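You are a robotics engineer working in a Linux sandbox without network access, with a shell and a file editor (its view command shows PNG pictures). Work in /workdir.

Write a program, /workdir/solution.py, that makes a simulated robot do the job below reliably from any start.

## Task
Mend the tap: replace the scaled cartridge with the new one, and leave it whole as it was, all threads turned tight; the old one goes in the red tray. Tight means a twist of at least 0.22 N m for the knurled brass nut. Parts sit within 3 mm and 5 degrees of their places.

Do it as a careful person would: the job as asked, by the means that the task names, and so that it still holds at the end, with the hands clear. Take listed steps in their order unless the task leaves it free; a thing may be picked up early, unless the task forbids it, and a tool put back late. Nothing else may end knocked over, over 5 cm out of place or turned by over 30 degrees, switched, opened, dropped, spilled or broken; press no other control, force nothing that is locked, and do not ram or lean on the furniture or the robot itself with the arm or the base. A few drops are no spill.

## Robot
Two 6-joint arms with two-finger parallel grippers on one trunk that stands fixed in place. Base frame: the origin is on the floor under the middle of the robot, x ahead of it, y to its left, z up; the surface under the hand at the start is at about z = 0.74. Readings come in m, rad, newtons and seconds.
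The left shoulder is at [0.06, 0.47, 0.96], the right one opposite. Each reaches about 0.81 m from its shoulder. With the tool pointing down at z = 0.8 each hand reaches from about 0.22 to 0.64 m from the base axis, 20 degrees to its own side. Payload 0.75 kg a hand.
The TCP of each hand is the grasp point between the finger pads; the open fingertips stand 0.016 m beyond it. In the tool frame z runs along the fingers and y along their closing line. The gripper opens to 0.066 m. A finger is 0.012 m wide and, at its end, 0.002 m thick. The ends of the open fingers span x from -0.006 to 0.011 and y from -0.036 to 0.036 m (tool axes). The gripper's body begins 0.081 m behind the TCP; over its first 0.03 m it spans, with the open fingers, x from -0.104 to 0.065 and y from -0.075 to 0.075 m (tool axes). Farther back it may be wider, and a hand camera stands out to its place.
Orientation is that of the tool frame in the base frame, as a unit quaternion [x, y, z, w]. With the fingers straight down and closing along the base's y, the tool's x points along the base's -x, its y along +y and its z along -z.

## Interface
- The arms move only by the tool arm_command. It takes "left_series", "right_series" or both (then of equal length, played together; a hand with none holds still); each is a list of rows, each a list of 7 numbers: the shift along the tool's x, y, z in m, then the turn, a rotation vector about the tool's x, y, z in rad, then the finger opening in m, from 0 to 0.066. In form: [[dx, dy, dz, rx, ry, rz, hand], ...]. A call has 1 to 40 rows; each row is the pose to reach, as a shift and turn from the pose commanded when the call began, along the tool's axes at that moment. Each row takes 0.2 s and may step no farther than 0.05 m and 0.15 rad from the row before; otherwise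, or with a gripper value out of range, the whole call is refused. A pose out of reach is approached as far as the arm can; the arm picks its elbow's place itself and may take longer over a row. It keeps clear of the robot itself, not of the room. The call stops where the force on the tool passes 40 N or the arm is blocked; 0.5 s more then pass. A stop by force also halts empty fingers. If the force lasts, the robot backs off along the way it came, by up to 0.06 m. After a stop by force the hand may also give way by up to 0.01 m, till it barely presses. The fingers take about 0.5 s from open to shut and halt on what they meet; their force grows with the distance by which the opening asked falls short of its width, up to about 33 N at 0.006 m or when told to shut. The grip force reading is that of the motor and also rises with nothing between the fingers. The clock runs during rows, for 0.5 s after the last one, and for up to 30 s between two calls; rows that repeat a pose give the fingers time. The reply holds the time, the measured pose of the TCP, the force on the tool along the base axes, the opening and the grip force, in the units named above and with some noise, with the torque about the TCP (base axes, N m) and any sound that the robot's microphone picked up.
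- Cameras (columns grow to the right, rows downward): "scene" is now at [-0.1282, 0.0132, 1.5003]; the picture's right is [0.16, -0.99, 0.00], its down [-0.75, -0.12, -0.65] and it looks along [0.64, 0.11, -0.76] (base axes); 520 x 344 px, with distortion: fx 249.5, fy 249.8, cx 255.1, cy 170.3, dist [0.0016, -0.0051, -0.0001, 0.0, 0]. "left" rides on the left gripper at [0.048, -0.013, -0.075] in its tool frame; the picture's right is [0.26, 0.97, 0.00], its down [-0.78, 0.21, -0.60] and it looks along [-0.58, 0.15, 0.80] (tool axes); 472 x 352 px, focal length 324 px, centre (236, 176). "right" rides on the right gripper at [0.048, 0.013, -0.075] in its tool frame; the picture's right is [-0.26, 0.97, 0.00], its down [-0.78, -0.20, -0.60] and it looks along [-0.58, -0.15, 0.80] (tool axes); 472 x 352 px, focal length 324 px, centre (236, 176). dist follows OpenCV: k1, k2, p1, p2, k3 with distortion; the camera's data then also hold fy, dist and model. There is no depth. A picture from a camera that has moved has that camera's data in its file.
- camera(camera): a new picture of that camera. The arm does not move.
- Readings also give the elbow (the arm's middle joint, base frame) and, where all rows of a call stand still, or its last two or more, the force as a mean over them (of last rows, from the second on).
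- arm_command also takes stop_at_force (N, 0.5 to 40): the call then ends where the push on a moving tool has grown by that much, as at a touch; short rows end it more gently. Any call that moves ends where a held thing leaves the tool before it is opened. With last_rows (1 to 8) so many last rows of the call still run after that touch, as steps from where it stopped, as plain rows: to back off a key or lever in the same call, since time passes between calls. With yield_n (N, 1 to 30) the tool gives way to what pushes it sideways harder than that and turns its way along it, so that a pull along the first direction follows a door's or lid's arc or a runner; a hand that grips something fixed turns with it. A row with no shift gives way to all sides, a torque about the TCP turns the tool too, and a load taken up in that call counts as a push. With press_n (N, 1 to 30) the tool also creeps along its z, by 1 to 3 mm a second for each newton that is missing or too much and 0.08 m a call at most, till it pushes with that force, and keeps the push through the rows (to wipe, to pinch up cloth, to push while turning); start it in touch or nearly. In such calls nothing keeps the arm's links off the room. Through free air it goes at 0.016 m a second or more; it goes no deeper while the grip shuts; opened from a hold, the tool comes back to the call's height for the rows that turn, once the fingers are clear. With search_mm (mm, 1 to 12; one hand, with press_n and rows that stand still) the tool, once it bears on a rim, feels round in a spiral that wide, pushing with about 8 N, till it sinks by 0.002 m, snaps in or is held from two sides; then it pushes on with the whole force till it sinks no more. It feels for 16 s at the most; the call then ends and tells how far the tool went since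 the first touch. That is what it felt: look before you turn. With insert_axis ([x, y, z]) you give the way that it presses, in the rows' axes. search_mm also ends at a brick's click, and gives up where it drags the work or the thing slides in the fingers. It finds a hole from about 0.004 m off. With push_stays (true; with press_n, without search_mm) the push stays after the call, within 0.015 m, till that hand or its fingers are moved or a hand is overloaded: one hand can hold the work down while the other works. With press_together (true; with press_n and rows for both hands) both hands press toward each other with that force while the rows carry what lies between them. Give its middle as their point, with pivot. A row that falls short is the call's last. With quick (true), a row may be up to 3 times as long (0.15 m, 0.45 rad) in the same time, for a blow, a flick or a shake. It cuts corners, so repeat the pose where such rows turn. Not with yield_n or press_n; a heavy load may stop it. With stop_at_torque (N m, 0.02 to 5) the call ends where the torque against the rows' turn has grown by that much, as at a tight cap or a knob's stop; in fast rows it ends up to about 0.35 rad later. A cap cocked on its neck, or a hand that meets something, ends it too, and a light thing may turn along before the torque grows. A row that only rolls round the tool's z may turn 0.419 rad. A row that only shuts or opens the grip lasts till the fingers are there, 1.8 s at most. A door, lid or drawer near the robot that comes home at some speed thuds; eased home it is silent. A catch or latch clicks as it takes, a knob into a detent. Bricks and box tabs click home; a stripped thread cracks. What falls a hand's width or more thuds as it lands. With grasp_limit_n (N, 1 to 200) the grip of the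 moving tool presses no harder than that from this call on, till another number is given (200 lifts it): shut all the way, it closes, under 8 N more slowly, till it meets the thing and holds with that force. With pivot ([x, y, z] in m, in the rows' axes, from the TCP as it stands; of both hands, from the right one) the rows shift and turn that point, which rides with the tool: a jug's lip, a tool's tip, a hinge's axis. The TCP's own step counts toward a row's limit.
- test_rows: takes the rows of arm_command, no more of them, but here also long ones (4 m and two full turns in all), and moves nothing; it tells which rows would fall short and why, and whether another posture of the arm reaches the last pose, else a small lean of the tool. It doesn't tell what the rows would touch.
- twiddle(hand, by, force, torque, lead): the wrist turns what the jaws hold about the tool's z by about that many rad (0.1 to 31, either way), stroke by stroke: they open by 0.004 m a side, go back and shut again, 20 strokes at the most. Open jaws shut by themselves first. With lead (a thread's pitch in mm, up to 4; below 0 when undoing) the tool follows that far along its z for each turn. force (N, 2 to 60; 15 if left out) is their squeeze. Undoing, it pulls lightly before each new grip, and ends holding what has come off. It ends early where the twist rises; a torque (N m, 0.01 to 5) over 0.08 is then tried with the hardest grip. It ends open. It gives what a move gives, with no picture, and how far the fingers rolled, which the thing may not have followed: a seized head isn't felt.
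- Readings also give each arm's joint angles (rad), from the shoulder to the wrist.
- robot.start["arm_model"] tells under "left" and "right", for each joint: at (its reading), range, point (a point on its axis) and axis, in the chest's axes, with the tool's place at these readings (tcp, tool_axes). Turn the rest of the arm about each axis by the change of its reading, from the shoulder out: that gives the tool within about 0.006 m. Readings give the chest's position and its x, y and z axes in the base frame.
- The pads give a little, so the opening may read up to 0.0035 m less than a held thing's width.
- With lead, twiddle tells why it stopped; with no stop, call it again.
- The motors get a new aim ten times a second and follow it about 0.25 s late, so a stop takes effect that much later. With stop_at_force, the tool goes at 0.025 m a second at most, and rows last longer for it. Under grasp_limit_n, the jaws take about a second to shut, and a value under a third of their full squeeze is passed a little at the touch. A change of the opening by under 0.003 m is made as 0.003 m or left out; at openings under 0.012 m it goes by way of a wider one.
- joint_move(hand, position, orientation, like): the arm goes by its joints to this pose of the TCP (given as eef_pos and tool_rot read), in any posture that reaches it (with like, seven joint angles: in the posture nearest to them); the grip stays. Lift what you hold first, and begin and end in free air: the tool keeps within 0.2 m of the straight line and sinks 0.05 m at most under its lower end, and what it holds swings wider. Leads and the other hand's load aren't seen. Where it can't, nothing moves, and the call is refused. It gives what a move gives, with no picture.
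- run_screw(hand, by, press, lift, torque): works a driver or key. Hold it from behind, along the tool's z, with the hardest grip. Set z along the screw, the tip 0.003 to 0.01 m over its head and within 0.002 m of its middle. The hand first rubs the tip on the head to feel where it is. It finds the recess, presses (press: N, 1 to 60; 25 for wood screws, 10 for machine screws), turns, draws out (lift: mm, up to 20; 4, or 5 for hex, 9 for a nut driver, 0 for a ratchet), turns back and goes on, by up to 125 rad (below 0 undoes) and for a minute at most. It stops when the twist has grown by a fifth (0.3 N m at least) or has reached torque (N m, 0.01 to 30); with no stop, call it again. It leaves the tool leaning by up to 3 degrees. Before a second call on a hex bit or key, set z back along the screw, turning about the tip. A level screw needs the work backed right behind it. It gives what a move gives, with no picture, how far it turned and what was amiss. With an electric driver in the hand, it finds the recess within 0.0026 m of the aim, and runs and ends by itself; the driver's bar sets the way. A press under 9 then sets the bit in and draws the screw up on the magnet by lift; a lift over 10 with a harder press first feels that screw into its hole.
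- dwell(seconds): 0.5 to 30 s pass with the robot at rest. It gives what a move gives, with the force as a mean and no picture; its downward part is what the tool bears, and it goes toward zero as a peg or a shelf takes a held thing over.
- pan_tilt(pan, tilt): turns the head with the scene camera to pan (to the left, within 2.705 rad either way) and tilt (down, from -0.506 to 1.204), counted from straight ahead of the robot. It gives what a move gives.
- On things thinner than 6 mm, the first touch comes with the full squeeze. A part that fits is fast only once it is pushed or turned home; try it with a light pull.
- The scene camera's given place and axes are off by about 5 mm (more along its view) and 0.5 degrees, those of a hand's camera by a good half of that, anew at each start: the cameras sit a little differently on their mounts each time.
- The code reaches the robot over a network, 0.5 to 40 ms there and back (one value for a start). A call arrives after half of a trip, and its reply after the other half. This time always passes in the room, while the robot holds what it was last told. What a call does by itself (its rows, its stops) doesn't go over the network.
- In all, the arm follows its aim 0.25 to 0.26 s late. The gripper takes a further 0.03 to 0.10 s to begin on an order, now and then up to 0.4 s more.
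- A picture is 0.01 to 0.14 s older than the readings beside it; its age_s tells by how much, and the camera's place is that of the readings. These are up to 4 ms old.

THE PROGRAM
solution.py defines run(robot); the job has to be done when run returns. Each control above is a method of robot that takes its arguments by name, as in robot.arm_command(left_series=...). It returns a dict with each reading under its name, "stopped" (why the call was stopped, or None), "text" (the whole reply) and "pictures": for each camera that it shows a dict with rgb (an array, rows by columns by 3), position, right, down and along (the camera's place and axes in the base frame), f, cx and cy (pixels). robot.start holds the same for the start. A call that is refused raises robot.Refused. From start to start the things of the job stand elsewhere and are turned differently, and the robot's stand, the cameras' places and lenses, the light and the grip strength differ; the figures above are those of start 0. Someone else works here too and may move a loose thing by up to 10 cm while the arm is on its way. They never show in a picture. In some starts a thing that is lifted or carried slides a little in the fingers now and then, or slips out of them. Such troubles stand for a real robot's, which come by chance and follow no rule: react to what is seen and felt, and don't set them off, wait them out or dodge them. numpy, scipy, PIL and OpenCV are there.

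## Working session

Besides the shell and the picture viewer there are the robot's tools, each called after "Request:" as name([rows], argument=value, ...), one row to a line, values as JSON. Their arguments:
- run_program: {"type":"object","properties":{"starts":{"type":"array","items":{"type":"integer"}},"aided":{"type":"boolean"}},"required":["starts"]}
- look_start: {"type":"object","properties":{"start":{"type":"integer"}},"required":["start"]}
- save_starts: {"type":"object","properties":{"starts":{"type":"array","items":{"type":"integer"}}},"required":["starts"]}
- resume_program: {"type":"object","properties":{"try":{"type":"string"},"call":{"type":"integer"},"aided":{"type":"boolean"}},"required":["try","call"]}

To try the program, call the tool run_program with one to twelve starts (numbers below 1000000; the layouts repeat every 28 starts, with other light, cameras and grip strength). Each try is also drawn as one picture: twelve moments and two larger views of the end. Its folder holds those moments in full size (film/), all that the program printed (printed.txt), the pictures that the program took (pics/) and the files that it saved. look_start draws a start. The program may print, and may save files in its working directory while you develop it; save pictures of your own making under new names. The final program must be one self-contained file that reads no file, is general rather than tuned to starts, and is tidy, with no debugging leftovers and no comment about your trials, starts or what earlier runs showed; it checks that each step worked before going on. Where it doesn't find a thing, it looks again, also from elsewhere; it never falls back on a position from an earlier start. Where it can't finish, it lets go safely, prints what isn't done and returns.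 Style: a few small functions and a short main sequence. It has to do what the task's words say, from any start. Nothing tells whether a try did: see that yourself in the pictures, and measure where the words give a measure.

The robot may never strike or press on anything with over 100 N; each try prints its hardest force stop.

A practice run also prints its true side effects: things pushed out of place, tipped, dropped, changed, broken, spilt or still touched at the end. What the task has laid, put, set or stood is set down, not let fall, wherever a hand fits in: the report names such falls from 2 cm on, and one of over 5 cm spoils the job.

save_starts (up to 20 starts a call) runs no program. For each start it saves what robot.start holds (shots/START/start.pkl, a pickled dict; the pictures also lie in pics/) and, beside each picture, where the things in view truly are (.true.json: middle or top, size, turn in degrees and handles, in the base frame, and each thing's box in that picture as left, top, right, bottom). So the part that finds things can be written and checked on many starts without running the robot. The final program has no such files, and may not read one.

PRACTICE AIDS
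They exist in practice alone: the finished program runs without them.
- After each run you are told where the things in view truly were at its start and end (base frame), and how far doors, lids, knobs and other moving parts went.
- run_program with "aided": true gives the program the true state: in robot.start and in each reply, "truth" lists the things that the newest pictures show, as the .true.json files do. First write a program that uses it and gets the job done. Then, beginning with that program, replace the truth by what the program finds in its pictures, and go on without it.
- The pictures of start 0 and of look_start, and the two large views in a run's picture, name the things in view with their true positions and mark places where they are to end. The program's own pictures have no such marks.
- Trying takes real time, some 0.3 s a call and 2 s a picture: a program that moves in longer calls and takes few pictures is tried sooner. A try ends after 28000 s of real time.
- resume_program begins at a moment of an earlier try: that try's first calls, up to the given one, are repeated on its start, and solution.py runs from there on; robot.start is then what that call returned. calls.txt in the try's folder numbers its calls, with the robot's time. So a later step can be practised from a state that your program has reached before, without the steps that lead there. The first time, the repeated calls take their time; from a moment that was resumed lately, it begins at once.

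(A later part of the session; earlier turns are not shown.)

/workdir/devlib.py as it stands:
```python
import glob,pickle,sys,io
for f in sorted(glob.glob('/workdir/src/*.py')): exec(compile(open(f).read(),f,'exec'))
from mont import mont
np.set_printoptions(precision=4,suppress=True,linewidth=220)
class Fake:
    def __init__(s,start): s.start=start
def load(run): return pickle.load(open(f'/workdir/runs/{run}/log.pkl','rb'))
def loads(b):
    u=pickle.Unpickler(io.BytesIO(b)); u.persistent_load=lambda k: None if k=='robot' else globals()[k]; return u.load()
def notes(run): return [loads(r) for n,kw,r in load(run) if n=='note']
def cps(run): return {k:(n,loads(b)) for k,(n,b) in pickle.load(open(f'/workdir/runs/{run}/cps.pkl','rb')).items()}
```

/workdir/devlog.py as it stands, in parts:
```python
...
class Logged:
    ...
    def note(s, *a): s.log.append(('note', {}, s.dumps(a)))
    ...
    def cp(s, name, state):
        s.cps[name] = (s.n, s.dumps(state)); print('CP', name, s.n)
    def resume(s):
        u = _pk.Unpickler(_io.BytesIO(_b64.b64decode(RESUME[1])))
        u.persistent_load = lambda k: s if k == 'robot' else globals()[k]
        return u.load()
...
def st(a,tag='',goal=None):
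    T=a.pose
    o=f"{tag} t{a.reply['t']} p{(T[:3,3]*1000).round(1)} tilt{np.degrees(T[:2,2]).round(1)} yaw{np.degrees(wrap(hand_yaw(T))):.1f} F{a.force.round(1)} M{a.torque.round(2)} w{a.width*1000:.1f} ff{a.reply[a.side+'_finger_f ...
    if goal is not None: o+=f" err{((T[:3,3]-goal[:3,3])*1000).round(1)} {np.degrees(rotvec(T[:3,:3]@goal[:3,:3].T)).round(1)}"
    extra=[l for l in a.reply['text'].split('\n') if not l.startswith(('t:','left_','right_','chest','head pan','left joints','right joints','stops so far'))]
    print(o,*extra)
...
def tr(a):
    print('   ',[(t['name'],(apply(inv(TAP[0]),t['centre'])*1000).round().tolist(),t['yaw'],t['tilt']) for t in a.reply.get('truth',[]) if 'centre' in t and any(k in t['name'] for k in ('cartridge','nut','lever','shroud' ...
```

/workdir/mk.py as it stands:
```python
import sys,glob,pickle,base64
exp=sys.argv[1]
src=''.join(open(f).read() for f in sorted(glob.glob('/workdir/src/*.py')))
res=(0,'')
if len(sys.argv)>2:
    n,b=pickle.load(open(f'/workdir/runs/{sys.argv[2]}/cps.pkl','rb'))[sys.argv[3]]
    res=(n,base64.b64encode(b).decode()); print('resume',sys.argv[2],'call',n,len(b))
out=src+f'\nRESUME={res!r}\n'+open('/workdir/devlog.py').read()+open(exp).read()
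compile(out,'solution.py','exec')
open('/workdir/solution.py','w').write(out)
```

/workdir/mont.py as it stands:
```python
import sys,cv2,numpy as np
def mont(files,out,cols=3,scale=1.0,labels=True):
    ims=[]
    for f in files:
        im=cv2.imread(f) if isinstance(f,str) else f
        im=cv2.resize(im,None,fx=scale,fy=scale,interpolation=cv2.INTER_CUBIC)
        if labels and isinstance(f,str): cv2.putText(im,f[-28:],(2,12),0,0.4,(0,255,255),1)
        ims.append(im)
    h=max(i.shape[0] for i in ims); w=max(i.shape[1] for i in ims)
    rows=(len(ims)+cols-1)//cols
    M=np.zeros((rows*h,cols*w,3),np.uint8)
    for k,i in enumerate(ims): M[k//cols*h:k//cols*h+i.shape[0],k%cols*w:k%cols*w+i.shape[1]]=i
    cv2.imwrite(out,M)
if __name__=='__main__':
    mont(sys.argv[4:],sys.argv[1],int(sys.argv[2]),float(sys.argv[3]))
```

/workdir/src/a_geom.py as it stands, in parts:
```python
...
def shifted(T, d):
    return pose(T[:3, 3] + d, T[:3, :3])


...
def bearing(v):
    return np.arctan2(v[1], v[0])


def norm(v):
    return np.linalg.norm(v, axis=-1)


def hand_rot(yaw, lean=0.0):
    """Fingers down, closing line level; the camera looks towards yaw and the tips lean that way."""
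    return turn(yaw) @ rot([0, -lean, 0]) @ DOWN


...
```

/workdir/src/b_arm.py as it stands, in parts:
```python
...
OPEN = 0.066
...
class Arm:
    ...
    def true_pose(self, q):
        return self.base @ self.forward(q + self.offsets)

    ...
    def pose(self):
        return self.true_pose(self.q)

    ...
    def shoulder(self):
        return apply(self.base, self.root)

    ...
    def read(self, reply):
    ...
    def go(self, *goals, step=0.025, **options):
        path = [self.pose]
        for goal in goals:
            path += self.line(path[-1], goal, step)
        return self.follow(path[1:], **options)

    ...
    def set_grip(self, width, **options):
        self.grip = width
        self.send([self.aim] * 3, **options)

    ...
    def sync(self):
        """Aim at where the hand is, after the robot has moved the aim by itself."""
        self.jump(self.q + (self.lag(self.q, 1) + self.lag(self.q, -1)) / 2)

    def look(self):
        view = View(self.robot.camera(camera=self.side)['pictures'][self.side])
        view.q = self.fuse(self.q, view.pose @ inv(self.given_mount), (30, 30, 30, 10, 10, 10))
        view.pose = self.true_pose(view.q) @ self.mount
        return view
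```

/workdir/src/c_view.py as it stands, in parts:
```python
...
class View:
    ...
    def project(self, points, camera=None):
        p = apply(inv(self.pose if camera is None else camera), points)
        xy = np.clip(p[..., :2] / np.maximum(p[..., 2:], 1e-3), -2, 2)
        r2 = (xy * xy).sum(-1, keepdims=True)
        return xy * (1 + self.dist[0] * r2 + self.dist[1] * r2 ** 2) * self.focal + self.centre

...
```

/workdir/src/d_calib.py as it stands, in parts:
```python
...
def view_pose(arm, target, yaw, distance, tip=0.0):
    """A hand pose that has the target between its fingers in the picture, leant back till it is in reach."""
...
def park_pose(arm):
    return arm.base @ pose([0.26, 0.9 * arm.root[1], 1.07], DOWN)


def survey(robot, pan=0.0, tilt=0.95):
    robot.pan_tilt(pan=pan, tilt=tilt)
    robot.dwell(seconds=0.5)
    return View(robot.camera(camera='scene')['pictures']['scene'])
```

```bash
cd /workdir && cat >> devlog.py <<'EOF'
def orbit(a,target,dist=0.17,sides=(-1.2,-0.6,0,0.6,1.2),tips=(0,)):
    radial=bearing(target-a.shoulder)
    for tip in tips:
      for s in sides:
        T=view_pose(a,np.array(target),radial+s,dist,tip)
        if T is not None: a.go(T,rest=2); a.robot.note('view',a.look(),a.reply.get('truth'))
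EOF
cat > exp2.py <<'EOF'
def main(robot):
    arms=robot.resume(); a=min(arms,key=lambda a:norm(a.shoulder[:2]))
    R=a.pose[:3,:3]; R0=hand_rot(0)
    G=pose([0,0,0.175],R); a.go(G,step=0.01); st(a,'pulled',G); a.look()
    G=pose([0.0,0.31,0.045],R0)
    a.go(pose([0.0,0.31,0.175],R0),G); st(a,'over',G); a.look()
    G=shifted(G,[0,0,-0.04])
    a.go(G,step=0.004,stop_at_force=6); st(a,'touch',G); a.look()
    a.set_grip(OPEN); st(a,'open'); a.sync(); st(a,'sync')
    G=shifted(G,[0,0,0.1]); a.go(G); st(a,'up',G); a.look()
    a.go(shifted(G,[0,0,0.08]),pose([0,0,0.18],R0)); st(a,'tap'); a.look(); tr(a)
    robot.cp('nut_down',arms)
    G=pose([0,0,0.15],R0); a.go(G); a.look()
    G=pose([0,0,0.105],R0); a.go(G,step=0.012); st(a,'down',G); a.look()
    a.set_grip(0); st(a,'shut'); a.look()
    for z in np.arange(0.109,0.14,0.004):
        G=pose([0,0,z],R0); a.go(G,rest=2); st(a,'pull',G)
    a.go(pose([0,0,0.17],R0)); a.look(); tr(a)
    robot.cp('old_out',arms)
    G=pose([-0.063,0.2,0.07],R0)
    a.go(pose([-0.063,0.2,0.17],R0),G); st(a,'over',G); a.look()
    G=shifted(G,[0,0,-0.04])
    a.go(G,step=0.004,stop_at_force=6); st(a,'touch',G); a.look()
    a.set_grip(OPEN); st(a,'open'); a.sync(); st(a,'sync')
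    G=shifted(G,[0,0,0.15]); a.go(G); st(a,'up',G); a.look(); tr(a)
    robot.cp('old_down',arms)
    orbit(a,[0,0,0.08],0.16)
    a.go(pose([-0.03,0,0.13],hand_rot(np.pi-0.8))); a.look()
    a.go(park_pose(a)); survey(robot)
    robot.cp('parked',arms)
EOF
python3 mk.py exp2.py 015_start0 stroke3
```

```text
resume 015_start0 call 137 8768
```

Request:
resume_program(try="015_start0", call=137, aided=true)

```text
start 0: the program ran to its end; ended at 253 s after 52 calls; force stops 0; side effects: none; picture: runs/016_start0/film.png
truly, at the start (base frame, m): new cartridge middle [0.29, -0.004, 0.774], turned 75.0 degrees; chrome shroud middle [0.412, 0.03, 0.831], turned -90.0 degrees; tap lever middle [0.378, 0.03, 0.866], turned -90.0 degrees; red tray top [0.349, 0.229, 0.744], turned -123.0 degrees; red tray middle [0.349, 0.229, 0.752], turned -123.0 degrees; leaflet middle [0.634, 0.014, 0.873], turned -97.0 degrees
truly, at the end (base frame, m): new cartridge middle [0.29, -0.004, 0.774], turned 75.0 degrees; knurled brass nut middle [0.415, 0.34, 0.756], turned -87.0 degrees; chrome shroud middle [0.27, 0.113, 0.761], turned -90.0 degrees; tap lever middle [0.473, 0.213, 0.752], turned -180.0 degrees; scaled cartridge middle [0.347, 0.231, 0.778], turned -90.0 degrees; red tray top [0.349, 0.229, 0.744], turned -123.0 degrees; valve head middle [0.337, 0.51, 0.767], turned -90.0 degrees; valve head middle [0.417, 0.47, 0.767], turned -90.0 degrees; valve head middle [0.417, 0.55, 0.767], turned -90.0 degrees; red tray middle [0.349, 0.229, 0.752], turned -123.0 degrees; thermometer middle [0.507, 0.48, 0.76], turned -90.0 degrees; air vent middle [0.507, 0.55, 0.783], turned -90.0 degrees; drilled block middle [0.507, 0.515, 0.751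], turned -90.0 degrees
-0. ]
pull t207.3 p[ -0.1  -1.2 105.4] tilt[-0.3 -0.1] yaw-0.0 F[  2.1  -4.5 -12.3] M[-0.49 -0.26 -0.05] w33.3 ff33.0 err[-0.1 -1.2 -7.6] [-0.1  0.3 -0. ]
pull t208.4 p[ -1.   -0.  106.2] tilt[-0.6  0.2] yaw0.1 F[ -1.2   0.7 -17.4] M[-0.53 -0.24 -0.04] w33.3 ff32.9 err[ -1.   -0.  -10.8] [0.2 0.6 0.1]
pull t209.5 p[ -1.3  -0.1 107.2] tilt[-0.6  0.3] yaw0.1 F[  3.6  -6.8 -17.7] M[-0.36 -0.06  0.04] w33.3 ff32.9 err[ -1.3  -0.1 -13.8] [0.3 0.6 0.1]
pull t210.6 p[ -1.9   0.5 109.6] tilt[-0.9  0.6] yaw0.1 F[ -1.8  -0.8 -20.2] M[-0.58 -0.24  0.02] w33.6 ff32.8 err[ -1.9   0.5 -15.4] [0.6 0.9 0.1]
pull t211.8 p[ -2.5   0.4 111.1] tilt[-1.   0.7] yaw0.1 F[ -1.1  -0.5 -22.6] M[-0.56 -0.22  0.07] w33.6 ff32.7 err[ -2.5   0.4 -17.9] [0.7 1.  0.1]
pull t212.9 p[ -2.1   1.  114. ] tilt[-1.  1.] yaw0.1 F[ -4.7   5.2 -24.9] M[-0.46 -0.2   0.02] w33.6 ff32.7 err[ -2.1   1.  -19. ] [1.  1.  0.1]
pull t214.3 p[ -0.4   0.1 135.7] tilt[-0.2  0.2] yaw-0.1 F[ 5.5 -7.7  2. ] M[ 0.31  0.15 -0.01] w7.8 ff32.8 err[-0.4  0.1 -1.3] [ 0.2  0.2 -0.1] stopped in row 3 (left hand): the held thing left the tool; the commanded pose is now the measured one
    [('new cartridge', [-122.0, -34.0, 34.0], 75.0, 0), ('knurled brass nut', [3.0, 310.0, 16.0], -87.0, 0), ('chrome shroud', [-142.0, 83.0, 21.0], -90.0, 0), ('tap lever', [61.0, 183.0, 12.0], -180.0, 0), ('scaled cartridge', [-4.0, 2.0, 125.0], -90.0, 2)]
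CP old_out 165
over t219.0 p[-61.9 199.5  70.3] tilt[0.  0.2] yaw-0.0 F[ 0.2 -0.4 27.1] M[ 0.24  0.34 -0.05] w7.8 ff32.6 err[ 1.1 -0.5  0.3] [ 0.2 -0.  -0. ]
touch t220.1 p[-61.5 199.5  69.1] tilt[0.1 0.3] yaw-0.0 F[-0.6  0.1  0.3] M[-0.27 -0.42  0.01] w7.8 ff32.9 err[ 1.5 -0.5 39.1] [ 0.3 -0.1 -0. ] stopped in row 3 (left hand): the force on the tool changed by as much as was asked; the commanded pose now lies on the row's line, as far along as the tool got
open t221.7 p[-62.  199.5  69.2] tilt[0.  0.3] yaw0.2 F[ 3.2 -2.8 -0.1] M[0.12 0.15 0.  ] w66.1 ff0.1
sync t222.4 p[-62.  199.5  69.2] tilt[0.  0.3] yaw0.1 F[-2.8  4.  -1.5] M[-0.11 -0.23 -0.01] w66.1 ff0.0
up t224.1 p[-62.1 200.4 179.2] tilt[-0.1  0.2] yaw0.3 F[ 0.8 -1.1 -6.1] M[-0.16 -0.26 -0.02] w66.1 ff0.1 err[ 0.9  0.4 -0.8] [0.2 0.1 0.3]
    [('new cartridge', [-122.0, -34.0, 34.0], 75.0, 0), ('knurled brass nut', [3.0, 310.0, 16.0], -87.0, 0), ('chrome shroud', [-142.0, 83.0, 21.0], -90.0, 0), ('tap lever', [61.0, 183.0, 12.0], -180.0, 0), ('scaled cartridge', [-65.0, 201.0, 38.0], -90.0, 0)]
CP old_down 173
CP parked 189
```

```bash
cd /workdir && cut -c1-230 runs/016_start0/printed.txt;  python3 mont.py v/a.png 4 0.85 $(ls runs/016_start0/pics/*.png | grep -v 000_)
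```

```text
pulled t185.8 p[  1.    2.5 166.7] tilt[-0.1  0.8] yaw95.5 F[-9.1 11.  -4.2] M[-0.27 -0.1   0.01] w45.6 ff32.8 err[ 1.   2.5 -8.3] [0.7 0.2 0. ]
over t190.5 p[  2.4 309.6  45.4] tilt[ 0.  -0.3] yaw0.2 F[ 2.3 -1.2  4.8] M[ 0.1   0.23 -0.02] w45.6 ff32.7 err[ 2.4 -0.4  0.4] [-0.3 -0.   0.2]
touch t192.9 p[  3.1 309.3  19.3] tilt[ 0.2 -0.4] yaw0.3 F[ 0.4 -0.3  3.9] M[ 0.04 -0.24  0.  ] w45.6 ff32.6 err[ 3.1 -0.7 14.3] [-0.4 -0.2  0.3] stopped in row 9 (left hand): the force on the tool changed by as much as was asked;
open t194.7 p[  3.  309.1  19.3] tilt[ 0.2 -0.4] yaw0.3 F[ 1.9 -1.3  0.1] M[ 0.08  0.19 -0.08] w65.5 ff0.1
sync t195.4 p[  2.9 309.2  19.4] tilt[ 0.1 -0.4] yaw0.3 F[-2.2  0.7 -1.1] M[ 0.04  0.09 -0.01] w65.5 ff0.1
up t196.9 p[  0.6 310.2 104.3] tilt[-0.  0.] yaw0.3 F[ 0.5  0.7 -7.3] M[-0.16 -0.25  0.  ] w65.5 ff0.1 err[ 0.6  0.2 -0.7] [0.  0.  0.3]
tap t201.1 p[ -0.6   0.8 179.7] tilt[-0.2  0.3] yaw-0.0 F[-8.1 10.  -1.2] M[ 0.19  0.06 -0.03] w65.5 ff0.1
    [('new cartridge', [-122.0, -34.0, 34.0], 75.0, 0), ('knurled brass nut', [3.0, 310.0, 16.0], -87.0, 0), ('chrome shroud', [-142.0, 83.0, 21.0], -90.0, 0), ('tap lever', [61.0, 183.0, 12.0], -180.0, 0), ('scaled cartridge', [-
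CP nut_down 149
down t203.7 p[ -0.5  -2.3 106.4] tilt[-0.1 -0. ] yaw-0.0 F[ 2.4 -2.7  5.4] M[0.28 0.13 0.01] w65.5 ff0.0 err[-0.5 -2.3  1.4] [-0.   0.1 -0. ]
shut t205.1 p[ -0.1  -1.7 105.3] tilt[0.  0.1] yaw-0.0 F[ 5.2 -6.   9. ] M[ 0.24  0.23 -0.01] w33.3 ff32.9
pull t206.2 p[ -0.1  -1.3 105.3] tilt[-0.3 -0.2] yaw-0.0 F[ 10.4 -16.2  -6.6] M[-0.1  -0.19  0.07] w33.3 ff32.7 err[-0.1 -1.3 -3.7] [-0.2  0.3 -0. ]
pull t207.3 p[ -0.1  -1.2 105.4] tilt[-0.3 -0.1] yaw-0.0 F[  2.1  -4.5 -12.3] M[-0.49 -0.26 -0.05] w33.3 ff33.0 err[-0.1 -1.2 -7.6] [-0.1  0.3 -0. ]
pull t208.4 p[ -1.   -0.  106.2] tilt[-0.6  0.2] yaw0.1 F[ -1.2   0.7 -17.4] M[-0.53 -0.24 -0.04] w33.3 ff32.9 err[ -1.   -0.  -10.8] [0.2 0.6 0.1]
pull t209.5 p[ -1.3  -0.1 107.2] tilt[-0.6  0.3] yaw0.1 F[  3.6  -6.8 -17.7] M[-0.36 -0.06  0.04] w33.3 ff32.9 err[ -1.3  -0.1 -13.8] [0.3 0.6 0.1]
pull t210.6 p[ -1.9   0.5 109.6] tilt[-0.9  0.6] yaw0.1 F[ -1.8  -0.8 -20.2] M[-0.58 -0.24  0.02] w33.6 ff32.8 err[ -1.9   0.5 -15.4] [0.6 0.9 0.1]
pull t211.8 p[ -2.5   0.4 111.1] tilt[-1.   0.7] yaw0.1 F[ -1.1  -0.5 -22.6] M[-0.56 -0.22  0.07] w33.6 ff32.7 err[ -2.5   0.4 -17.9] [0.7 1.  0.1]
pull t212.9 p[ -2.1   1.  114. ] tilt[-1.  1.] yaw0.1 F[ -4.7   5.2 -24.9] M[-0.46 -0.2   0.02] w33.6 ff32.7 err[ -2.1   1.  -19. ] [1.  1.  0.1]
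pull t214.3 p[ -0.4   0.1 135.7] tilt[-0.2  0.2] yaw-0.1 F[ 5.5 -7.7  2. ] M[ 0.31  0.15 -0.01] w7.8 ff32.8 err[-0.4  0.1 -1.3] [ 0.2  0.2 -0.1] stopped in row 3 (left hand): the held thing left the tool; the commanded pose is now
    [('new cartridge', [-122.0, -34.0, 34.0], 75.0, 0), ('knurled brass nut', [3.0, 310.0, 16.0], -87.0, 0), ('chrome shroud', [-142.0, 83.0, 21.0], -90.0, 0), ('tap lever', [61.0, 183.0, 12.0], -180.0, 0), ('scaled cartridge', [-
CP old_out 165
over t219.0 p[-61.9 199.5  70.3] tilt[0.  0.2] yaw-0.0 F[ 0.2 -0.4 27.1] M[ 0.24  0.34 -0.05] w7.8 ff32.6 err[ 1.1 -0.5  0.3] [ 0.2 -0.  -0. ]
touch t220.1 p[-61.5 199.5  69.1] tilt[0.1 0.3] yaw-0.0 F[-0.6  0.1  0.3] M[-0.27 -0.42  0.01] w7.8 ff32.9 err[ 1.5 -0.5 39.1] [ 0.3 -0.1 -0. ] stopped in row 3 (left hand): the force on the tool changed by as much as was asked; t
open t221.7 p[-62.  199.5  69.2] tilt[0.  0.3] yaw0.2 F[ 3.2 -2.8 -0.1] M[0.12 0.15 0.  ] w66.1 ff0.1
sync t222.4 p[-62.  199.5  69.2] tilt[0.  0.3] yaw0.1 F[-2.8  4.  -1.5] M[-0.11 -0.23 -0.01] w66.1 ff0.0
up t224.1 p[-62.1 200.4 179.2] tilt[-0.1  0.2] yaw0.3 F[ 0.8 -1.1 -6.1] M[-0.16 -0.26 -0.02] w66.1 ff0.1 err[ 0.9  0.4 -0.8] [0.2 0.1 0.3]
    [('new cartridge', [-122.0, -34.0, 34.0], 75.0, 0), ('knurled brass nut', [3.0, 310.0, 16.0], -87.0, 0), ('chrome shroud', [-142.0, 83.0, 21.0], -90.0, 0), ('tap lever', [61.0, 183.0, 12.0], -180.0, 0), ('scaled cartridge', [-
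CP old_down 173
CP parked 189
```

View /workdir/v/a.png

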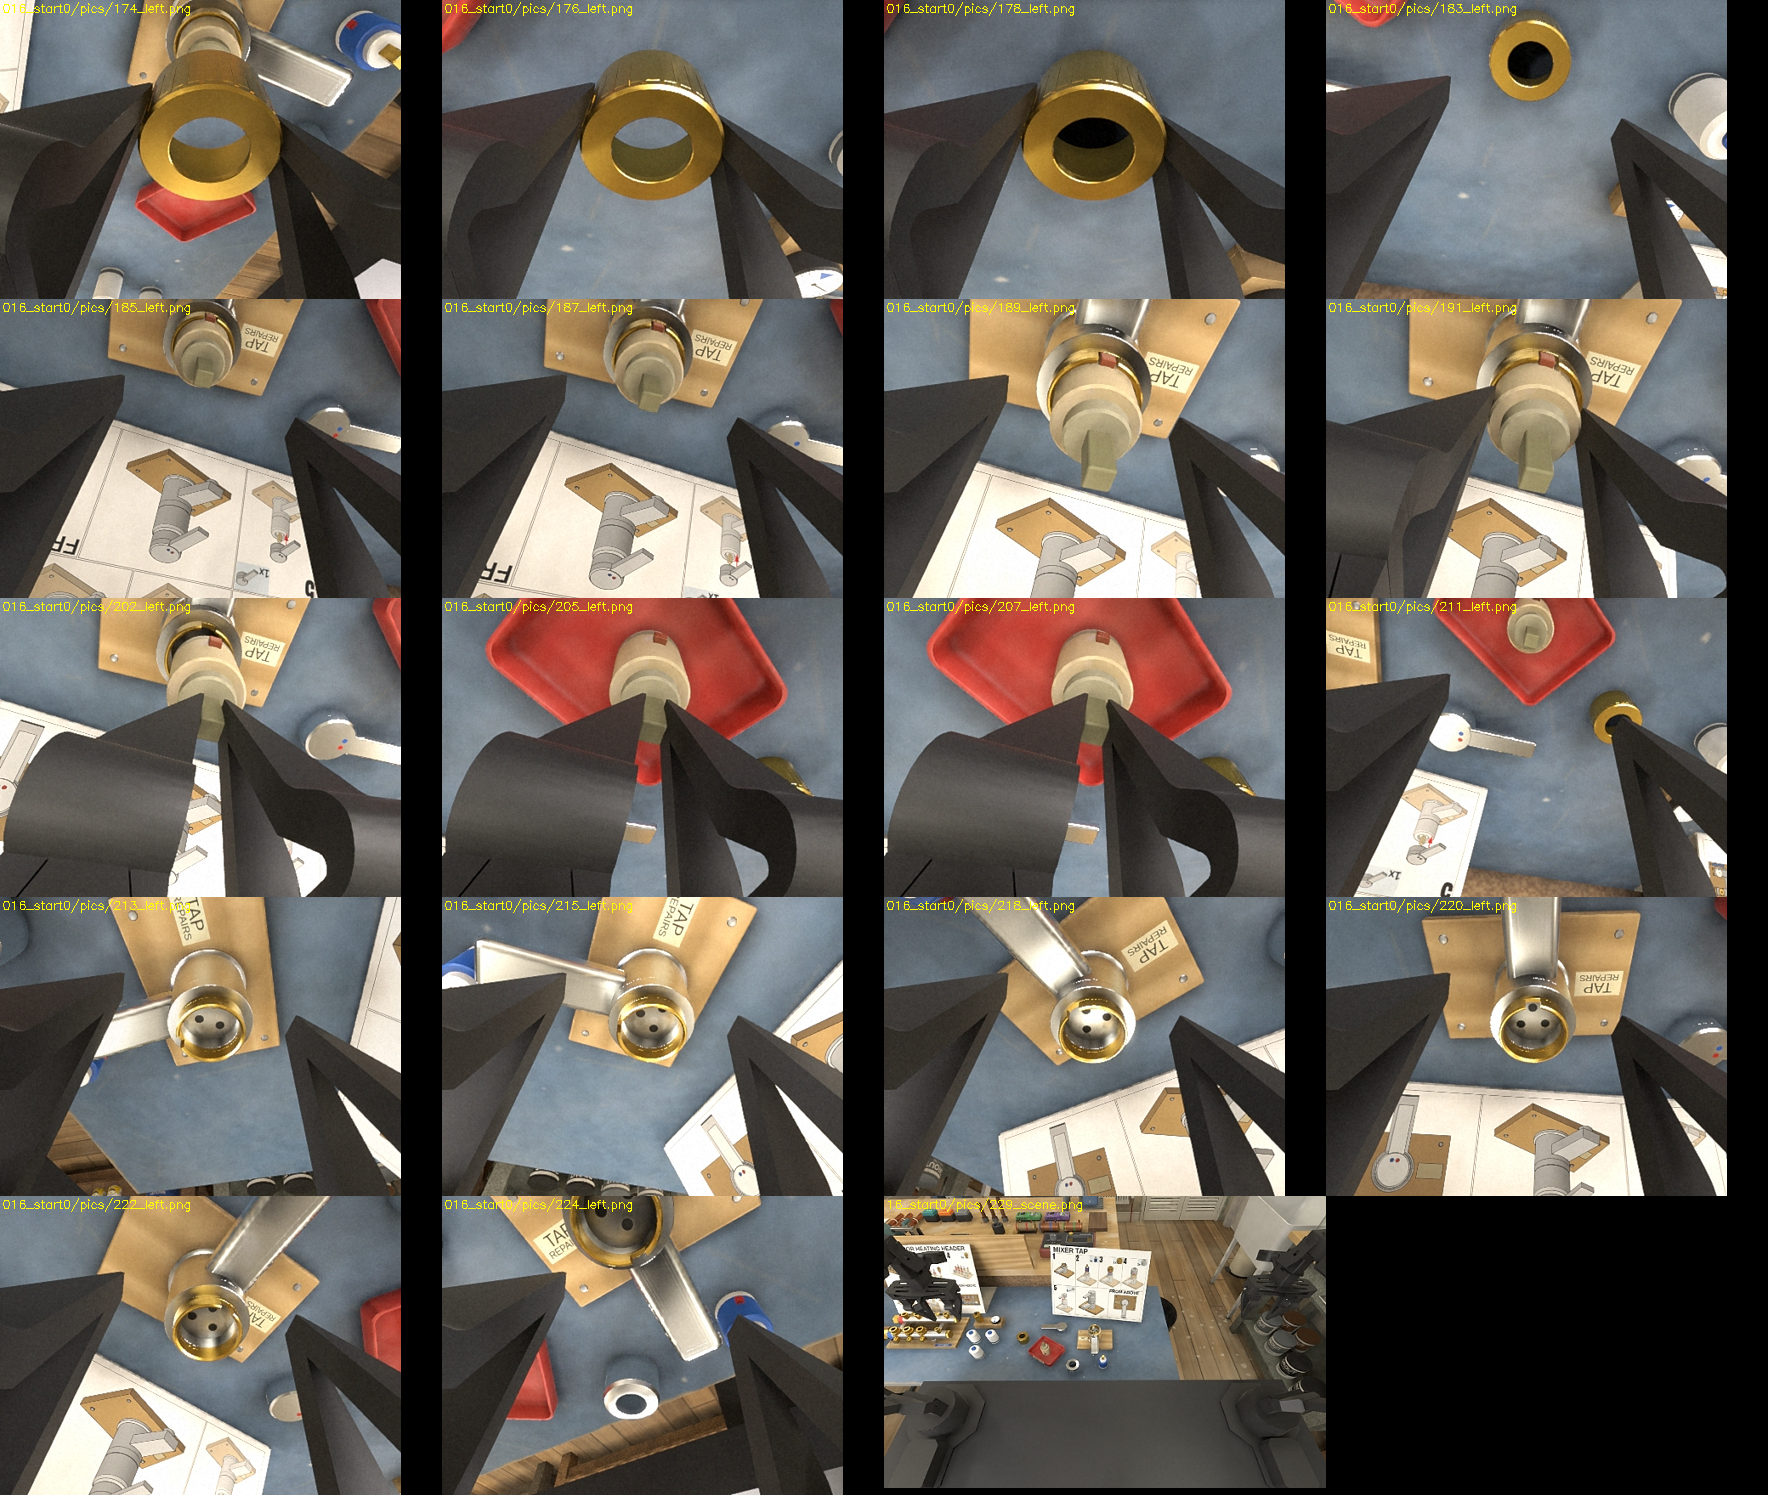

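```bash
cd /workdir && cat > exp2.py <<'EOF'
def main(robot):
    arms=robot.resume(); a=min(arms,key=lambda a:norm(a.shoulder[:2]))
    R0=hand_rot(0)
    z0=Z0
    G=pose([0,0,z0],R0); a.go(G,step=0.012); st(a,'down',G); a.look()
    a.set_grip(0); st(a,'shut'); a.look()
    for z in z0+np.arange(0.004,0.05,0.004):
        G=pose([0,0,z],R0); a.go(G,rest=2); st(a,'pull',G); print('    ',[t['centre'] for t in a.reply['truth'] if t['name']=='scaled cartridge'])
    a.go(pose([0,0,0.18],R0)); a.look(); tr(a)
EOF
sed -i 's/Z0/0.127/' exp2.py; python3 mk.py exp2.py 016_start0 nut_down
```

```text
resume 016_start0 call 149 8650
```

Request:
resume_program(try="016_start0", call=149, aided=true)

```text
start 0: the program ran to its end; ended at 219 s after 18 calls; force stops 0; side effects: monobloc cartridge old is still touched; picture: runs/017_start0/film.png
truly, at the start (base frame, m): new cartridge middle [0.29, -0.004, 0.774], turned 75.0 degrees; chrome shroud middle [0.412, 0.03, 0.831], turned -90.0 degrees; tap lever middle [0.378, 0.03, 0.866], turned -90.0 degrees; red tray top [0.349, 0.229, 0.744], turned -123.0 degrees; red tray middle [0.349, 0.229, 0.752], turned -123.0 degrees; leaflet middle [0.634, 0.014, 0.873], turned -97.0 degrees
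truly, at the end (base frame, m): new cartridge middle [0.29, -0.004, 0.774], turned 75.0 degrees; knurled brass nut middle [0.415, 0.34, 0.756], turned -87.0 degrees; chrome shroud middle [0.27, 0.113, 0.761], turned -90.0 degrees; tap lever middle [0.473, 0.213, 0.752], turned -180.0 degrees; scaled cartridge middle [0.412, 0.03, 0.885], turned -90.0 degrees; red tray top [0.349, 0.229, 0.744], turned -123.0 degrees; leaflet middle [0.634, 0.014, 0.873], turned -97.0 degrees; red tray middle [0.349, 0.229, 0.752], turned -123.0 degrees
.1 -0.8  1.4] [-0.  -0.1 -0.1]
shut t204.3 p[  0.4  -0.8 127.5] tilt[ 0.2 -0.1] yaw-0.1 F[ 2.5 -4.3  5.6] M[ 0.19  0.25 -0.02] w7.8 ff33.2
pull t205.5 p[ -0.4   0.4 129.8] tilt[-0.3  0.2] yaw0.2 F[  9.4 -12.1  -7.1] M[ 0.13  0.21 -0.01] w7.8 ff33.6 err[-0.4  0.4 -1.2] [0.2 0.3 0.2]
     [[0.41, 0.031, 0.836]]
pull t206.6 p[ -0.3   0.3 129.8] tilt[-0.3  0.1] yaw0.1 F[ -0.7   0.2 -12.5] M[-0.37 -0.21  0.09] w7.8 ff32.8 err[-0.3  0.3 -5.2] [0.1 0.3 0.1]
     [[0.41, 0.031, 0.836]]
pull t207.7 p[ -0.4   0.5 129.8] tilt[-0.3  0.2] yaw-0.0 F[ -1.6   2.  -16.6] M[-0.44 -0.3   0.07] w7.8 ff33.3 err[-0.4  0.5 -9.2] [ 0.2  0.3 -0. ]
     [[0.41, 0.031, 0.837]]
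pull t208.8 p[ -1.    0.8 133.5] tilt[-0.5  0.4] yaw-0.1 F[ -5.9   6.2 -19.4] M[-0.45 -0.35 -0.01] w7.8 ff33.3 err[-1.   0.8 -9.5] [ 0.4  0.5 -0.1]
     [[0.41, 0.031, 0.84]]
pull t209.9 p[ -1.3   0.4 137.7] tilt[-0.6  0.5] yaw-0.1 F[ -1.7   2.5 -13.3] M[-0.36 -0.24 -0.05] w7.8 ff32.9 err[-1.3  0.4 -9.3] [ 0.5  0.6 -0.1]
     [[0.41, 0.031, 0.844]]
pull t211.0 p[ -1.3   0.7 139.1] tilt[-0.6  0.6] yaw-0.1 F[ -1.    0.1 -15.4] M[-0.54 -0.31 -0.03] w7.8 ff32.8 err[ -1.3   0.7 -11.9] [ 0.6  0.6 -0.1]
     [[0.41, 0.031, 0.846]]
pull t212.1 p[ -1.6   1.  141.7] tilt[-0.7  0.8] yaw-0.1 F[ -2.9   2.3 -17.3] M[-0.52 -0.38  0.  ] w8.1 ff33.1 err[ -1.6   1.  -13.3] [ 0.7  0.7 -0.1]
     [[0.409, 0.031, 0.848]]
pull t213.2 p[ -1.6   1.  144.6] tilt[-0.8  0.8] yaw-0.1 F[ -2.2   2.2 -18.3] M[-0.47 -0.36 -0.01] w8.1 ff33.0 err[ -1.6   1.  -14.4] [ 0.8  0.8 -0.1]
     [[0.409, 0.031, 0.851]]
pull t214.4 p[ -1.    0.1 161.2] tilt[-0.2  0. ] yaw-0.1 F[ 1.   0.4 -7.3] M[-0.3  -0.14  0.01] w7.8 ff33.2 err[-1.   0.1 -1.8] [ 0.   0.2 -0.1]
     [[0.41, 0.03, 0.868]]
pull t215.5 p[ -0.3  -0.5 166.6] tilt[-0.1 -0.1] yaw-0.1 F[ 2.8 -3.9 -5.8] M[-0.25 -0.14  0.  ] w7.8 ff33.2 err[-0.3 -0.5 -0.4] [-0.1  0.1 -0.1]
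     [[0.411, 0.029, 0.873]]
pull t216.6 p[ -0.4  -0.6 171.3] tilt[-0.1 -0.1] yaw-0.1 F[-0.4  1.9 -5.9] M[-0.28 -0.13 -0.04] w7.8 ff33.0 err[-0.4 -0.6  0.3] [-0.1  0.1 -0.1]
     [[0.411, 0.029, 0.877]]
pull t217.7 p[ -0.7  -0.3 174.2] tilt[-0.1 -0. ] yaw-0.1 F[ 0.6 -0.2 -6.6] M[-0.26 -0.17 -0.02] w7.8 ff33.3 err[-0.7 -0.3 -0.8] [-0.   0.1 -0.1]
     [[0.411, 0.029, 0.88]]
    [('new cartridge', [-122.0, -34.0, 34.0], 75.0, 0), ('knurled brass nut', [3.0, 310.0, 16.0], -87.0, 0), ('chrome shroud', [-142.0, 83.0, 21.0], -90.0, 0), ('tap lever', [61.0, 183.0, 12.0], -180.0, 0), ('scaled cartridge', [0.0, 0.0, 145.0], -90.0, 3)]
```

```bash
cd /workdir && cut -c1-200 $(ls -d runs/*_start0 | tail -1)/printed.txt; sed -i 's/z0=0.127/z0=0.098/' exp2.py; python3 mk.py exp2.py 016_start0 nut_down
```

```text
down t202.8 p[  0.1  -0.8 128.4] tilt[ 0.1 -0. ] yaw-0.1 F[ 2.6 -2.2  3.7] M[ 0.23  0.23 -0.02] w65.5 ff0.1 err[ 0.1 -0.8  1.4] [-0.  -0.1 -0.1]
shut t204.3 p[  0.4  -0.8 127.5] tilt[ 0.2 -0.1] yaw-0.1 F[ 2.5 -4.3  5.6] M[ 0.19  0.25 -0.02] w7.8 ff33.2
pull t205.5 p[ -0.4   0.4 129.8] tilt[-0.3  0.2] yaw0.2 F[  9.4 -12.1  -7.1] M[ 0.13  0.21 -0.01] w7.8 ff33.6 err[-0.4  0.4 -1.2] [0.2 0.3 0.2]
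     [[0.41, 0.031, 0.836]]
pull t206.6 p[ -0.3   0.3 129.8] tilt[-0.3  0.1] yaw0.1 F[ -0.7   0.2 -12.5] M[-0.37 -0.21  0.09] w7.8 ff32.8 err[-0.3  0.3 -5.2] [0.1 0.3 0.1]
     [[0.41, 0.031, 0.836]]
pull t207.7 p[ -0.4   0.5 129.8] tilt[-0.3  0.2] yaw-0.0 F[ -1.6   2.  -16.6] M[-0.44 -0.3   0.07] w7.8 ff33.3 err[-0.4  0.5 -9.2] [ 0.2  0.3 -0. ]
     [[0.41, 0.031, 0.837]]
pull t208.8 p[ -1.    0.8 133.5] tilt[-0.5  0.4] yaw-0.1 F[ -5.9   6.2 -19.4] M[-0.45 -0.35 -0.01] w7.8 ff33.3 err[-1.   0.8 -9.5] [ 0.4  0.5 -0.1]
     [[0.41, 0.031, 0.84]]
pull t209.9 p[ -1.3   0.4 137.7] tilt[-0.6  0.5] yaw-0.1 F[ -1.7   2.5 -13.3] M[-0.36 -0.24 -0.05] w7.8 ff32.9 err[-1.3  0.4 -9.3] [ 0.5  0.6 -0.1]
     [[0.41, 0.031, 0.844]]
pull t211.0 p[ -1.3   0.7 139.1] tilt[-0.6  0.6] yaw-0.1 F[ -1.    0.1 -15.4] M[-0.54 -0.31 -0.03] w7.8 ff32.8 err[ -1.3   0.7 -11.9] [ 0.6  0.6 -0.1]
     [[0.41, 0.031, 0.846]]
pull t212.1 p[ -1.6   1.  141.7] tilt[-0.7  0.8] yaw-0.1 F[ -2.9   2.3 -17.3] M[-0.52 -0.38  0.  ] w8.1 ff33.1 err[ -1.6   1.  -13.3] [ 0.7  0.7 -0.1]
     [[0.409, 0.031, 0.848]]
pull t213.2 p[ -1.6   1.  144.6] tilt[-0.8  0.8] yaw-0.1 F[ -2.2   2.2 -18.3] M[-0.47 -0.36 -0.01] w8.1 ff33.0 err[ -1.6   1.  -14.4] [ 0.8  0.8 -0.1]
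     [[0.409, 0.031, 0.851]]
pull t214.4 p[ -1.    0.1 161.2] tilt[-0.2  0. ] yaw-0.1 F[ 1.   0.4 -7.3] M[-0.3  -0.14  0.01] w7.8 ff33.2 err[-1.   0.1 -1.8] [ 0.   0.2 -0.1]
     [[0.41, 0.03, 0.868]]
pull t215.5 p[ -0.3  -0.5 166.6] tilt[-0.1 -0.1] yaw-0.1 F[ 2.8 -3.9 -5.8] M[-0.25 -0.14  0.  ] w7.8 ff33.2 err[-0.3 -0.5 -0.4] [-0.1  0.1 -0.1]
     [[0.411, 0.029, 0.873]]
pull t216.6 p[ -0.4  -0.6 171.3] tilt[-0.1 -0.1] yaw-0.1 F[-0.4  1.9 -5.9] M[-0.28 -0.13 -0.04] w7.8 ff33.0 err[-0.4 -0.6  0.3] [-0.1  0.1 -0.1]
     [[0.411, 0.029, 0.877]]
pull t217.7 p[ -0.7  -0.3 174.2] tilt[-0.1 -0. ] yaw-0.1 F[ 0.6 -0.2 -6.6] M[-0.26 -0.17 -0.02] w7.8 ff33.3 err[-0.7 -0.3 -0.8] [-0.   0.1 -0.1]
     [[0.411, 0.029, 0.88]]
    [('new cartridge', [-122.0, -34.0, 34.0], 75.0, 0), ('knurled brass nut', [3.0, 310.0, 16.0], -87.0, 0), ('chrome shroud', [-142.0, 83.0, 21.0], -90.0, 0), ('tap lever', [61.0, 183.0, 12.0], -180.
resume 016_start0 call 149 8650
```

Request:
resume_program(try="016_start0", call=149, aided=true)

```text
start 0: the program ran to its end; ended at 219 s after 18 calls; force stops 0; side effects: monobloc cartridge old is still touched; picture: runs/018_start0/film.png
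truly, at the start (base frame, m): new cartridge middle [0.29, -0.004, 0.774], turned 75.0 degrees; chrome shroud middle [0.412, 0.03, 0.831], turned -90.0 degrees; tap lever middle [0.378, 0.03, 0.866], turned -90.0 degrees; red tray top [0.349, 0.229, 0.744], turned -123.0 degrees; red tray middle [0.349, 0.229, 0.752], turned -123.0 degrees; leaflet middle [0.634, 0.014, 0.873], turned -97.0 degrees
truly, at the end (base frame, m): new cartridge middle [0.29, -0.004, 0.774], turned 75.0 degrees; knurled brass nut middle [0.415, 0.34, 0.756], turned -87.0 degrees; chrome shroud middle [0.27, 0.113, 0.761], turned -90.0 degrees; tap lever middle [0.473, 0.213, 0.752], turned -180.0 degrees; scaled cartridge middle [0.409, 0.03, 0.912], turned -91.0 degrees; red tray top [0.349, 0.229, 0.744], turned -123.0 degrees; leaflet middle [0.634, 0.014, 0.873], turned -97.0 degrees; red tray middle [0.349, 0.229, 0.752], turned -123.0 degrees
  1.2] [ 0.1 -0.1 -0.1]
shut t204.5 p[ 0.4 -1.1 98.9] tilt[ 0.3 -0. ] yaw-0.1 F[  9.1 -12.1  12.7] M[0.31 0.24 0.01] w33.6 ff33.1
pull t205.7 p[  0.   -0.5 100. ] tilt[-0.1  0.1] yaw-0.1 F[ -7.7   8.9 -15.7] M[-0.43 -0.43  0.01] w33.6 ff32.6 err[ 0.  -0.5 -2. ] [ 0.1  0.1 -0.1]
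     [[0.41, 0.03, 0.835]]
pull t206.8 p[  0.1  -0.2 101.1] tilt[-0.3 -0. ] yaw-0.1 F[  5.7  -8.8 -12.3] M[-0.04 -0.16 -0.09] w33.6 ff32.8 err[ 0.1 -0.2 -4.9] [-0.   0.3 -0.1]
     [[0.41, 0.03, 0.836]]
pull t207.9 p[  0.   -0.3 102.2] tilt[-0.2  0.1] yaw-0.1 F[ -3.4   4.6 -19. ] M[-0.54 -0.33  0.02] w33.6 ff33.1 err[ 0.  -0.3 -7.8] [ 0.1  0.2 -0.1]
     [[0.41, 0.03, 0.837]]
pull t209.0 p[ -0.1  -0.1 104.3] tilt[-0.3  0.3] yaw-0.1 F[ -3.5   3.1 -20.3] M[-0.54 -0.35  0.01] w33.6 ff33.3 err[-0.1 -0.1 -9.7] [ 0.3  0.3 -0.1]
     [[0.41, 0.03, 0.839]]
pull t210.1 p[ -0.2  -0.2 107.9] tilt[-0.3  0.5] yaw-0.2 F[  0.1  -0.5 -15.3] M[-0.52 -0.36 -0.02] w33.6 ff32.8 err[ -0.2  -0.2 -10.1] [ 0.5  0.3 -0.2]
     [[0.41, 0.03, 0.843]]
pull t211.2 p[ -0.1  -0.2 109.4] tilt[-0.4  0.5] yaw-0.2 F[  3.5  -3.9 -16.8] M[-0.59 -0.32 -0.03] w33.6 ff33.0 err[ -0.1  -0.2 -12.6] [ 0.5  0.4 -0.2]
     [[0.41, 0.03, 0.844]]
pull t212.3 p[ -0.6  -0.1 111.9] tilt[-0.5  0.7] yaw-0.1 F[  0.4  -0.2 -20.4] M[-0.62 -0.34 -0.04] w33.6 ff32.6 err[ -0.6  -0.1 -14.1] [ 0.7  0.5 -0.1]
     [[0.41, 0.03, 0.847]]
pull t213.4 p[ -1.4  -0.1 114. ] tilt[-0.9  0.7] yaw-0.0 F[  0.4  -0.7 -20.3] M[-0.53 -0.42 -0.06] w33.6 ff32.7 err[ -1.4  -0.1 -16. ] [ 0.7  0.9 -0. ]
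     [[0.409, 0.03, 0.849]]
pull t214.6 p[ -1.6   0.1 115.7] tilt[-1.1  0.8] yaw0.0 F[ -0.7  -2.9 -20.4] M[-0.57 -0.42 -0.04] w33.6 ff32.9 err[ -1.6   0.1 -18.3] [0.8 1.1 0.1]
     [[0.408, 0.031, 0.85]]
pull t215.7 p[ -2.    0.2 118.9] tilt[-1.2  1. ] yaw0.1 F[  7.8 -11.2 -15. ] M[-0.45 -0.1  -0.04] w33.6 ff33.1 err[ -2.    0.2 -19.1] [1.  1.2 0.1]
     [[0.408, 0.031, 0.853]]
pull t216.8 p[  0.6   0.1 140.5] tilt[-0.1  0.2] yaw0.1 F[-0.9  0.3 -7.4] M[-0.25 -0.16  0.04] w33.6 ff32.8 err[ 0.6  0.1 -1.5] [0.2 0.1 0.1]
     [[0.41, 0.03, 0.875]]
pull t217.9 p[  0.5   0.1 146.1] tilt[0.1 0. ] yaw-0.2 F[ 11.1 -13.6  -2.3] M[0.13 0.13 0.03] w33.6 ff33.0 err[0.5 0.1 0.1] [ 0.  -0.1 -0.2]
     [[0.41, 0.03, 0.881]]
    [('new cartridge', [-122.0, -34.0, 34.0], 75.0, 0), ('knurled brass nut', [3.0, 310.0, 16.0], -87.0, 0), ('chrome shroud', [-142.0, 83.0, 21.0], -90.0, 0), ('tap lever', [61.0, 183.0, 12.0], -180.0, 0), ('scaled cartridge', [-3.0, 0.0, 172.0], -91.0, 6)]
```

```bash
cd /workdir && ls runs; cut -c1-200 $(ls -d runs/*_start0 | tail -1)/printed.txt
```

```text
002_start1
004_start0
005_start0
006_start0
007_start0
007_start29
008_start0
008_start29
008_start5
009_start0
009_start9
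010_start0
010_start1
010_start9
011_start0
012_start0
013_start0
014_start0
015_start0
016_start0
017_start0
018_start0
down t203.2 p[ 0.1 -1.  99.2] tilt[0.1 0.1] yaw-0.0 F[ 1.9 -2.4  4.4] M[ 0.2   0.21 -0.01] w65.5 ff0.1 err[ 0.1 -1.   1.2] [ 0.1 -0.1 -0.1]
shut t204.5 p[ 0.4 -1.1 98.9] tilt[ 0.3 -0. ] yaw-0.1 F[  9.1 -12.1  12.7] M[0.31 0.24 0.01] w33.6 ff33.1
pull t205.7 p[  0.   -0.5 100. ] tilt[-0.1  0.1] yaw-0.1 F[ -7.7   8.9 -15.7] M[-0.43 -0.43  0.01] w33.6 ff32.6 err[ 0.  -0.5 -2. ] [ 0.1  0.1 -0.1]
     [[0.41, 0.03, 0.835]]
pull t206.8 p[  0.1  -0.2 101.1] tilt[-0.3 -0. ] yaw-0.1 F[  5.7  -8.8 -12.3] M[-0.04 -0.16 -0.09] w33.6 ff32.8 err[ 0.1 -0.2 -4.9] [-0.   0.3 -0.1]
     [[0.41, 0.03, 0.836]]
pull t207.9 p[  0.   -0.3 102.2] tilt[-0.2  0.1] yaw-0.1 F[ -3.4   4.6 -19. ] M[-0.54 -0.33  0.02] w33.6 ff33.1 err[ 0.  -0.3 -7.8] [ 0.1  0.2 -0.1]
     [[0.41, 0.03, 0.837]]
pull t209.0 p[ -0.1  -0.1 104.3] tilt[-0.3  0.3] yaw-0.1 F[ -3.5   3.1 -20.3] M[-0.54 -0.35  0.01] w33.6 ff33.3 err[-0.1 -0.1 -9.7] [ 0.3  0.3 -0.1]
     [[0.41, 0.03, 0.839]]
pull t210.1 p[ -0.2  -0.2 107.9] tilt[-0.3  0.5] yaw-0.2 F[  0.1  -0.5 -15.3] M[-0.52 -0.36 -0.02] w33.6 ff32.8 err[ -0.2  -0.2 -10.1] [ 0.5  0.3 -0.2]
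     [[0.41, 0.03, 0.843]]
pull t211.2 p[ -0.1  -0.2 109.4] tilt[-0.4  0.5] yaw-0.2 F[  3.5  -3.9 -16.8] M[-0.59 -0.32 -0.03] w33.6 ff33.0 err[ -0.1  -0.2 -12.6] [ 0.5  0.4 -0.2]
     [[0.41, 0.03, 0.844]]
pull t212.3 p[ -0.6  -0.1 111.9] tilt[-0.5  0.7] yaw-0.1 F[  0.4  -0.2 -20.4] M[-0.62 -0.34 -0.04] w33.6 ff32.6 err[ -0.6  -0.1 -14.1] [ 0.7  0.5 -0.1]
     [[0.41, 0.03, 0.847]]
pull t213.4 p[ -1.4  -0.1 114. ] tilt[-0.9  0.7] yaw-0.0 F[  0.4  -0.7 -20.3] M[-0.53 -0.42 -0.06] w33.6 ff32.7 err[ -1.4  -0.1 -16. ] [ 0.7  0.9 -0. ]
     [[0.409, 0.03, 0.849]]
pull t214.6 p[ -1.6   0.1 115.7] tilt[-1.1  0.8] yaw0.0 F[ -0.7  -2.9 -20.4] M[-0.57 -0.42 -0.04] w33.6 ff32.9 err[ -1.6   0.1 -18.3] [0.8 1.1 0.1]
     [[0.408, 0.031, 0.85]]
pull t215.7 p[ -2.    0.2 118.9] tilt[-1.2  1. ] yaw0.1 F[  7.8 -11.2 -15. ] M[-0.45 -0.1  -0.04] w33.6 ff33.1 err[ -2.    0.2 -19.1] [1.  1.2 0.1]
     [[0.408, 0.031, 0.853]]
pull t216.8 p[  0.6   0.1 140.5] tilt[-0.1  0.2] yaw0.1 F[-0.9  0.3 -7.4] M[-0.25 -0.16  0.04] w33.6 ff32.8 err[ 0.6  0.1 -1.5] [0.2 0.1 0.1]
     [[0.41, 0.03, 0.875]]
pull t217.9 p[  0.5   0.1 146.1] tilt[0.1 0. ] yaw-0.2 F[ 11.1 -13.6  -2.3] M[0.13 0.13 0.03] w33.6 ff33.0 err[0.5 0.1 0.1] [ 0.  -0.1 -0.2]
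     [[0.41, 0.03, 0.881]]
    [('new cartridge', [-122.0, -34.0, 34.0], 75.0, 0), ('knurled brass nut', [3.0, 310.0, 16.0], -87.0, 0), ('chrome shroud', [-142.0, 83.0, 21.0], -90.0, 0), ('tap lever', [61.0, 183.0, 12.0], -180.
```

```bash
cd /workdir && cat >> devlib.py <<'EOF'
def views(run,arms=None):
    """every hand picture of a run, with true pose, tool pose, width and the next truth"""
    L=[l for l in load(run) if l[0]!='note']
    if arms is None:
        arms=list(cps(run).values())[-1][1]
        if not isinstance(arms,list): arms=arms.arms
    out=[]
    for k,(n,kw,r) in enumerate(L):
        if 'left_eef_pos' in r:
            for a in arms: a.read(r)
        if n=='camera' and kw['camera']!='scene':
            a=[a for a in arms if a.side==kw['camera']][0]
            class R: camera=lambda s,camera:r
            a.robot=R(); v=a.look(); v.tool=a.true_pose(v.q); v.width=a.width; v.side=a.side; v.k=k
            v.truth={t['name']:t for t in r.get('truth',[]) if 'centre' in t}; out.append(v)
    return out
def circle(r,z,n=72,c=(0,0)):
    t=np.linspace(0,2*np.pi,n); return np.c_[c[0]+r*np.cos(t),c[1]+r*np.sin(t),np.full(n,z)]
def crop(v,centre,half,scale,lines=(),dots=(),gamma=1.0):
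    c=np.round(v.project(np.array(centre,float))).astype(int)
    M=np.array([[scale,0,scale*(half-c[0])],[0,scale,scale*(half-c[1])]],float)
    im=cv2.warpAffine(255*(v.rgb[...,::-1]/255)**gamma,M,(int(2*half*scale),)*2,flags=cv2.INTER_CUBIC).clip(0,255).astype(np.uint8).copy()
    cols=[(0,255,0),(255,0,255),(255,255,0),(0,0,255),(0,255,255),(255,128,0)]
    for i,l in enumerate(lines):
        for p in v.project(np.array(l,float)):
            cv2.circle(im,tuple(np.round((M@np.r_[p,1])*8).astype(int).tolist()),6,cols[i%6],-1,cv2.LINE_AA,3)
    for i,l in enumerate(dots):
        for p in l: cv2.circle(im,tuple(np.round((M@np.r_[p,1])*8).astype(int).tolist()),8,cols[(i+3)%6],-1,cv2.LINE_AA,3)
    return im
EOF
cat > t4.py <<'EOF'
from devlib import *
V=views('016_start0'); print(len(V))
ims=[crop(v,[0,0,0.075],65,4,[circle(0.02,0.08,36),circle(0.026,0.07,36)]) for v in V[12:17]]+[crop(V[6],[0,0,0.095],110,2.36,[circle(0.0175,0.1,36),circle(0.012,0.108,24)])]
mont(ims,'v/a.png',3)
EOF
OMP_NUM_THREADS=1 python3 t4.py
```

```text
18
```

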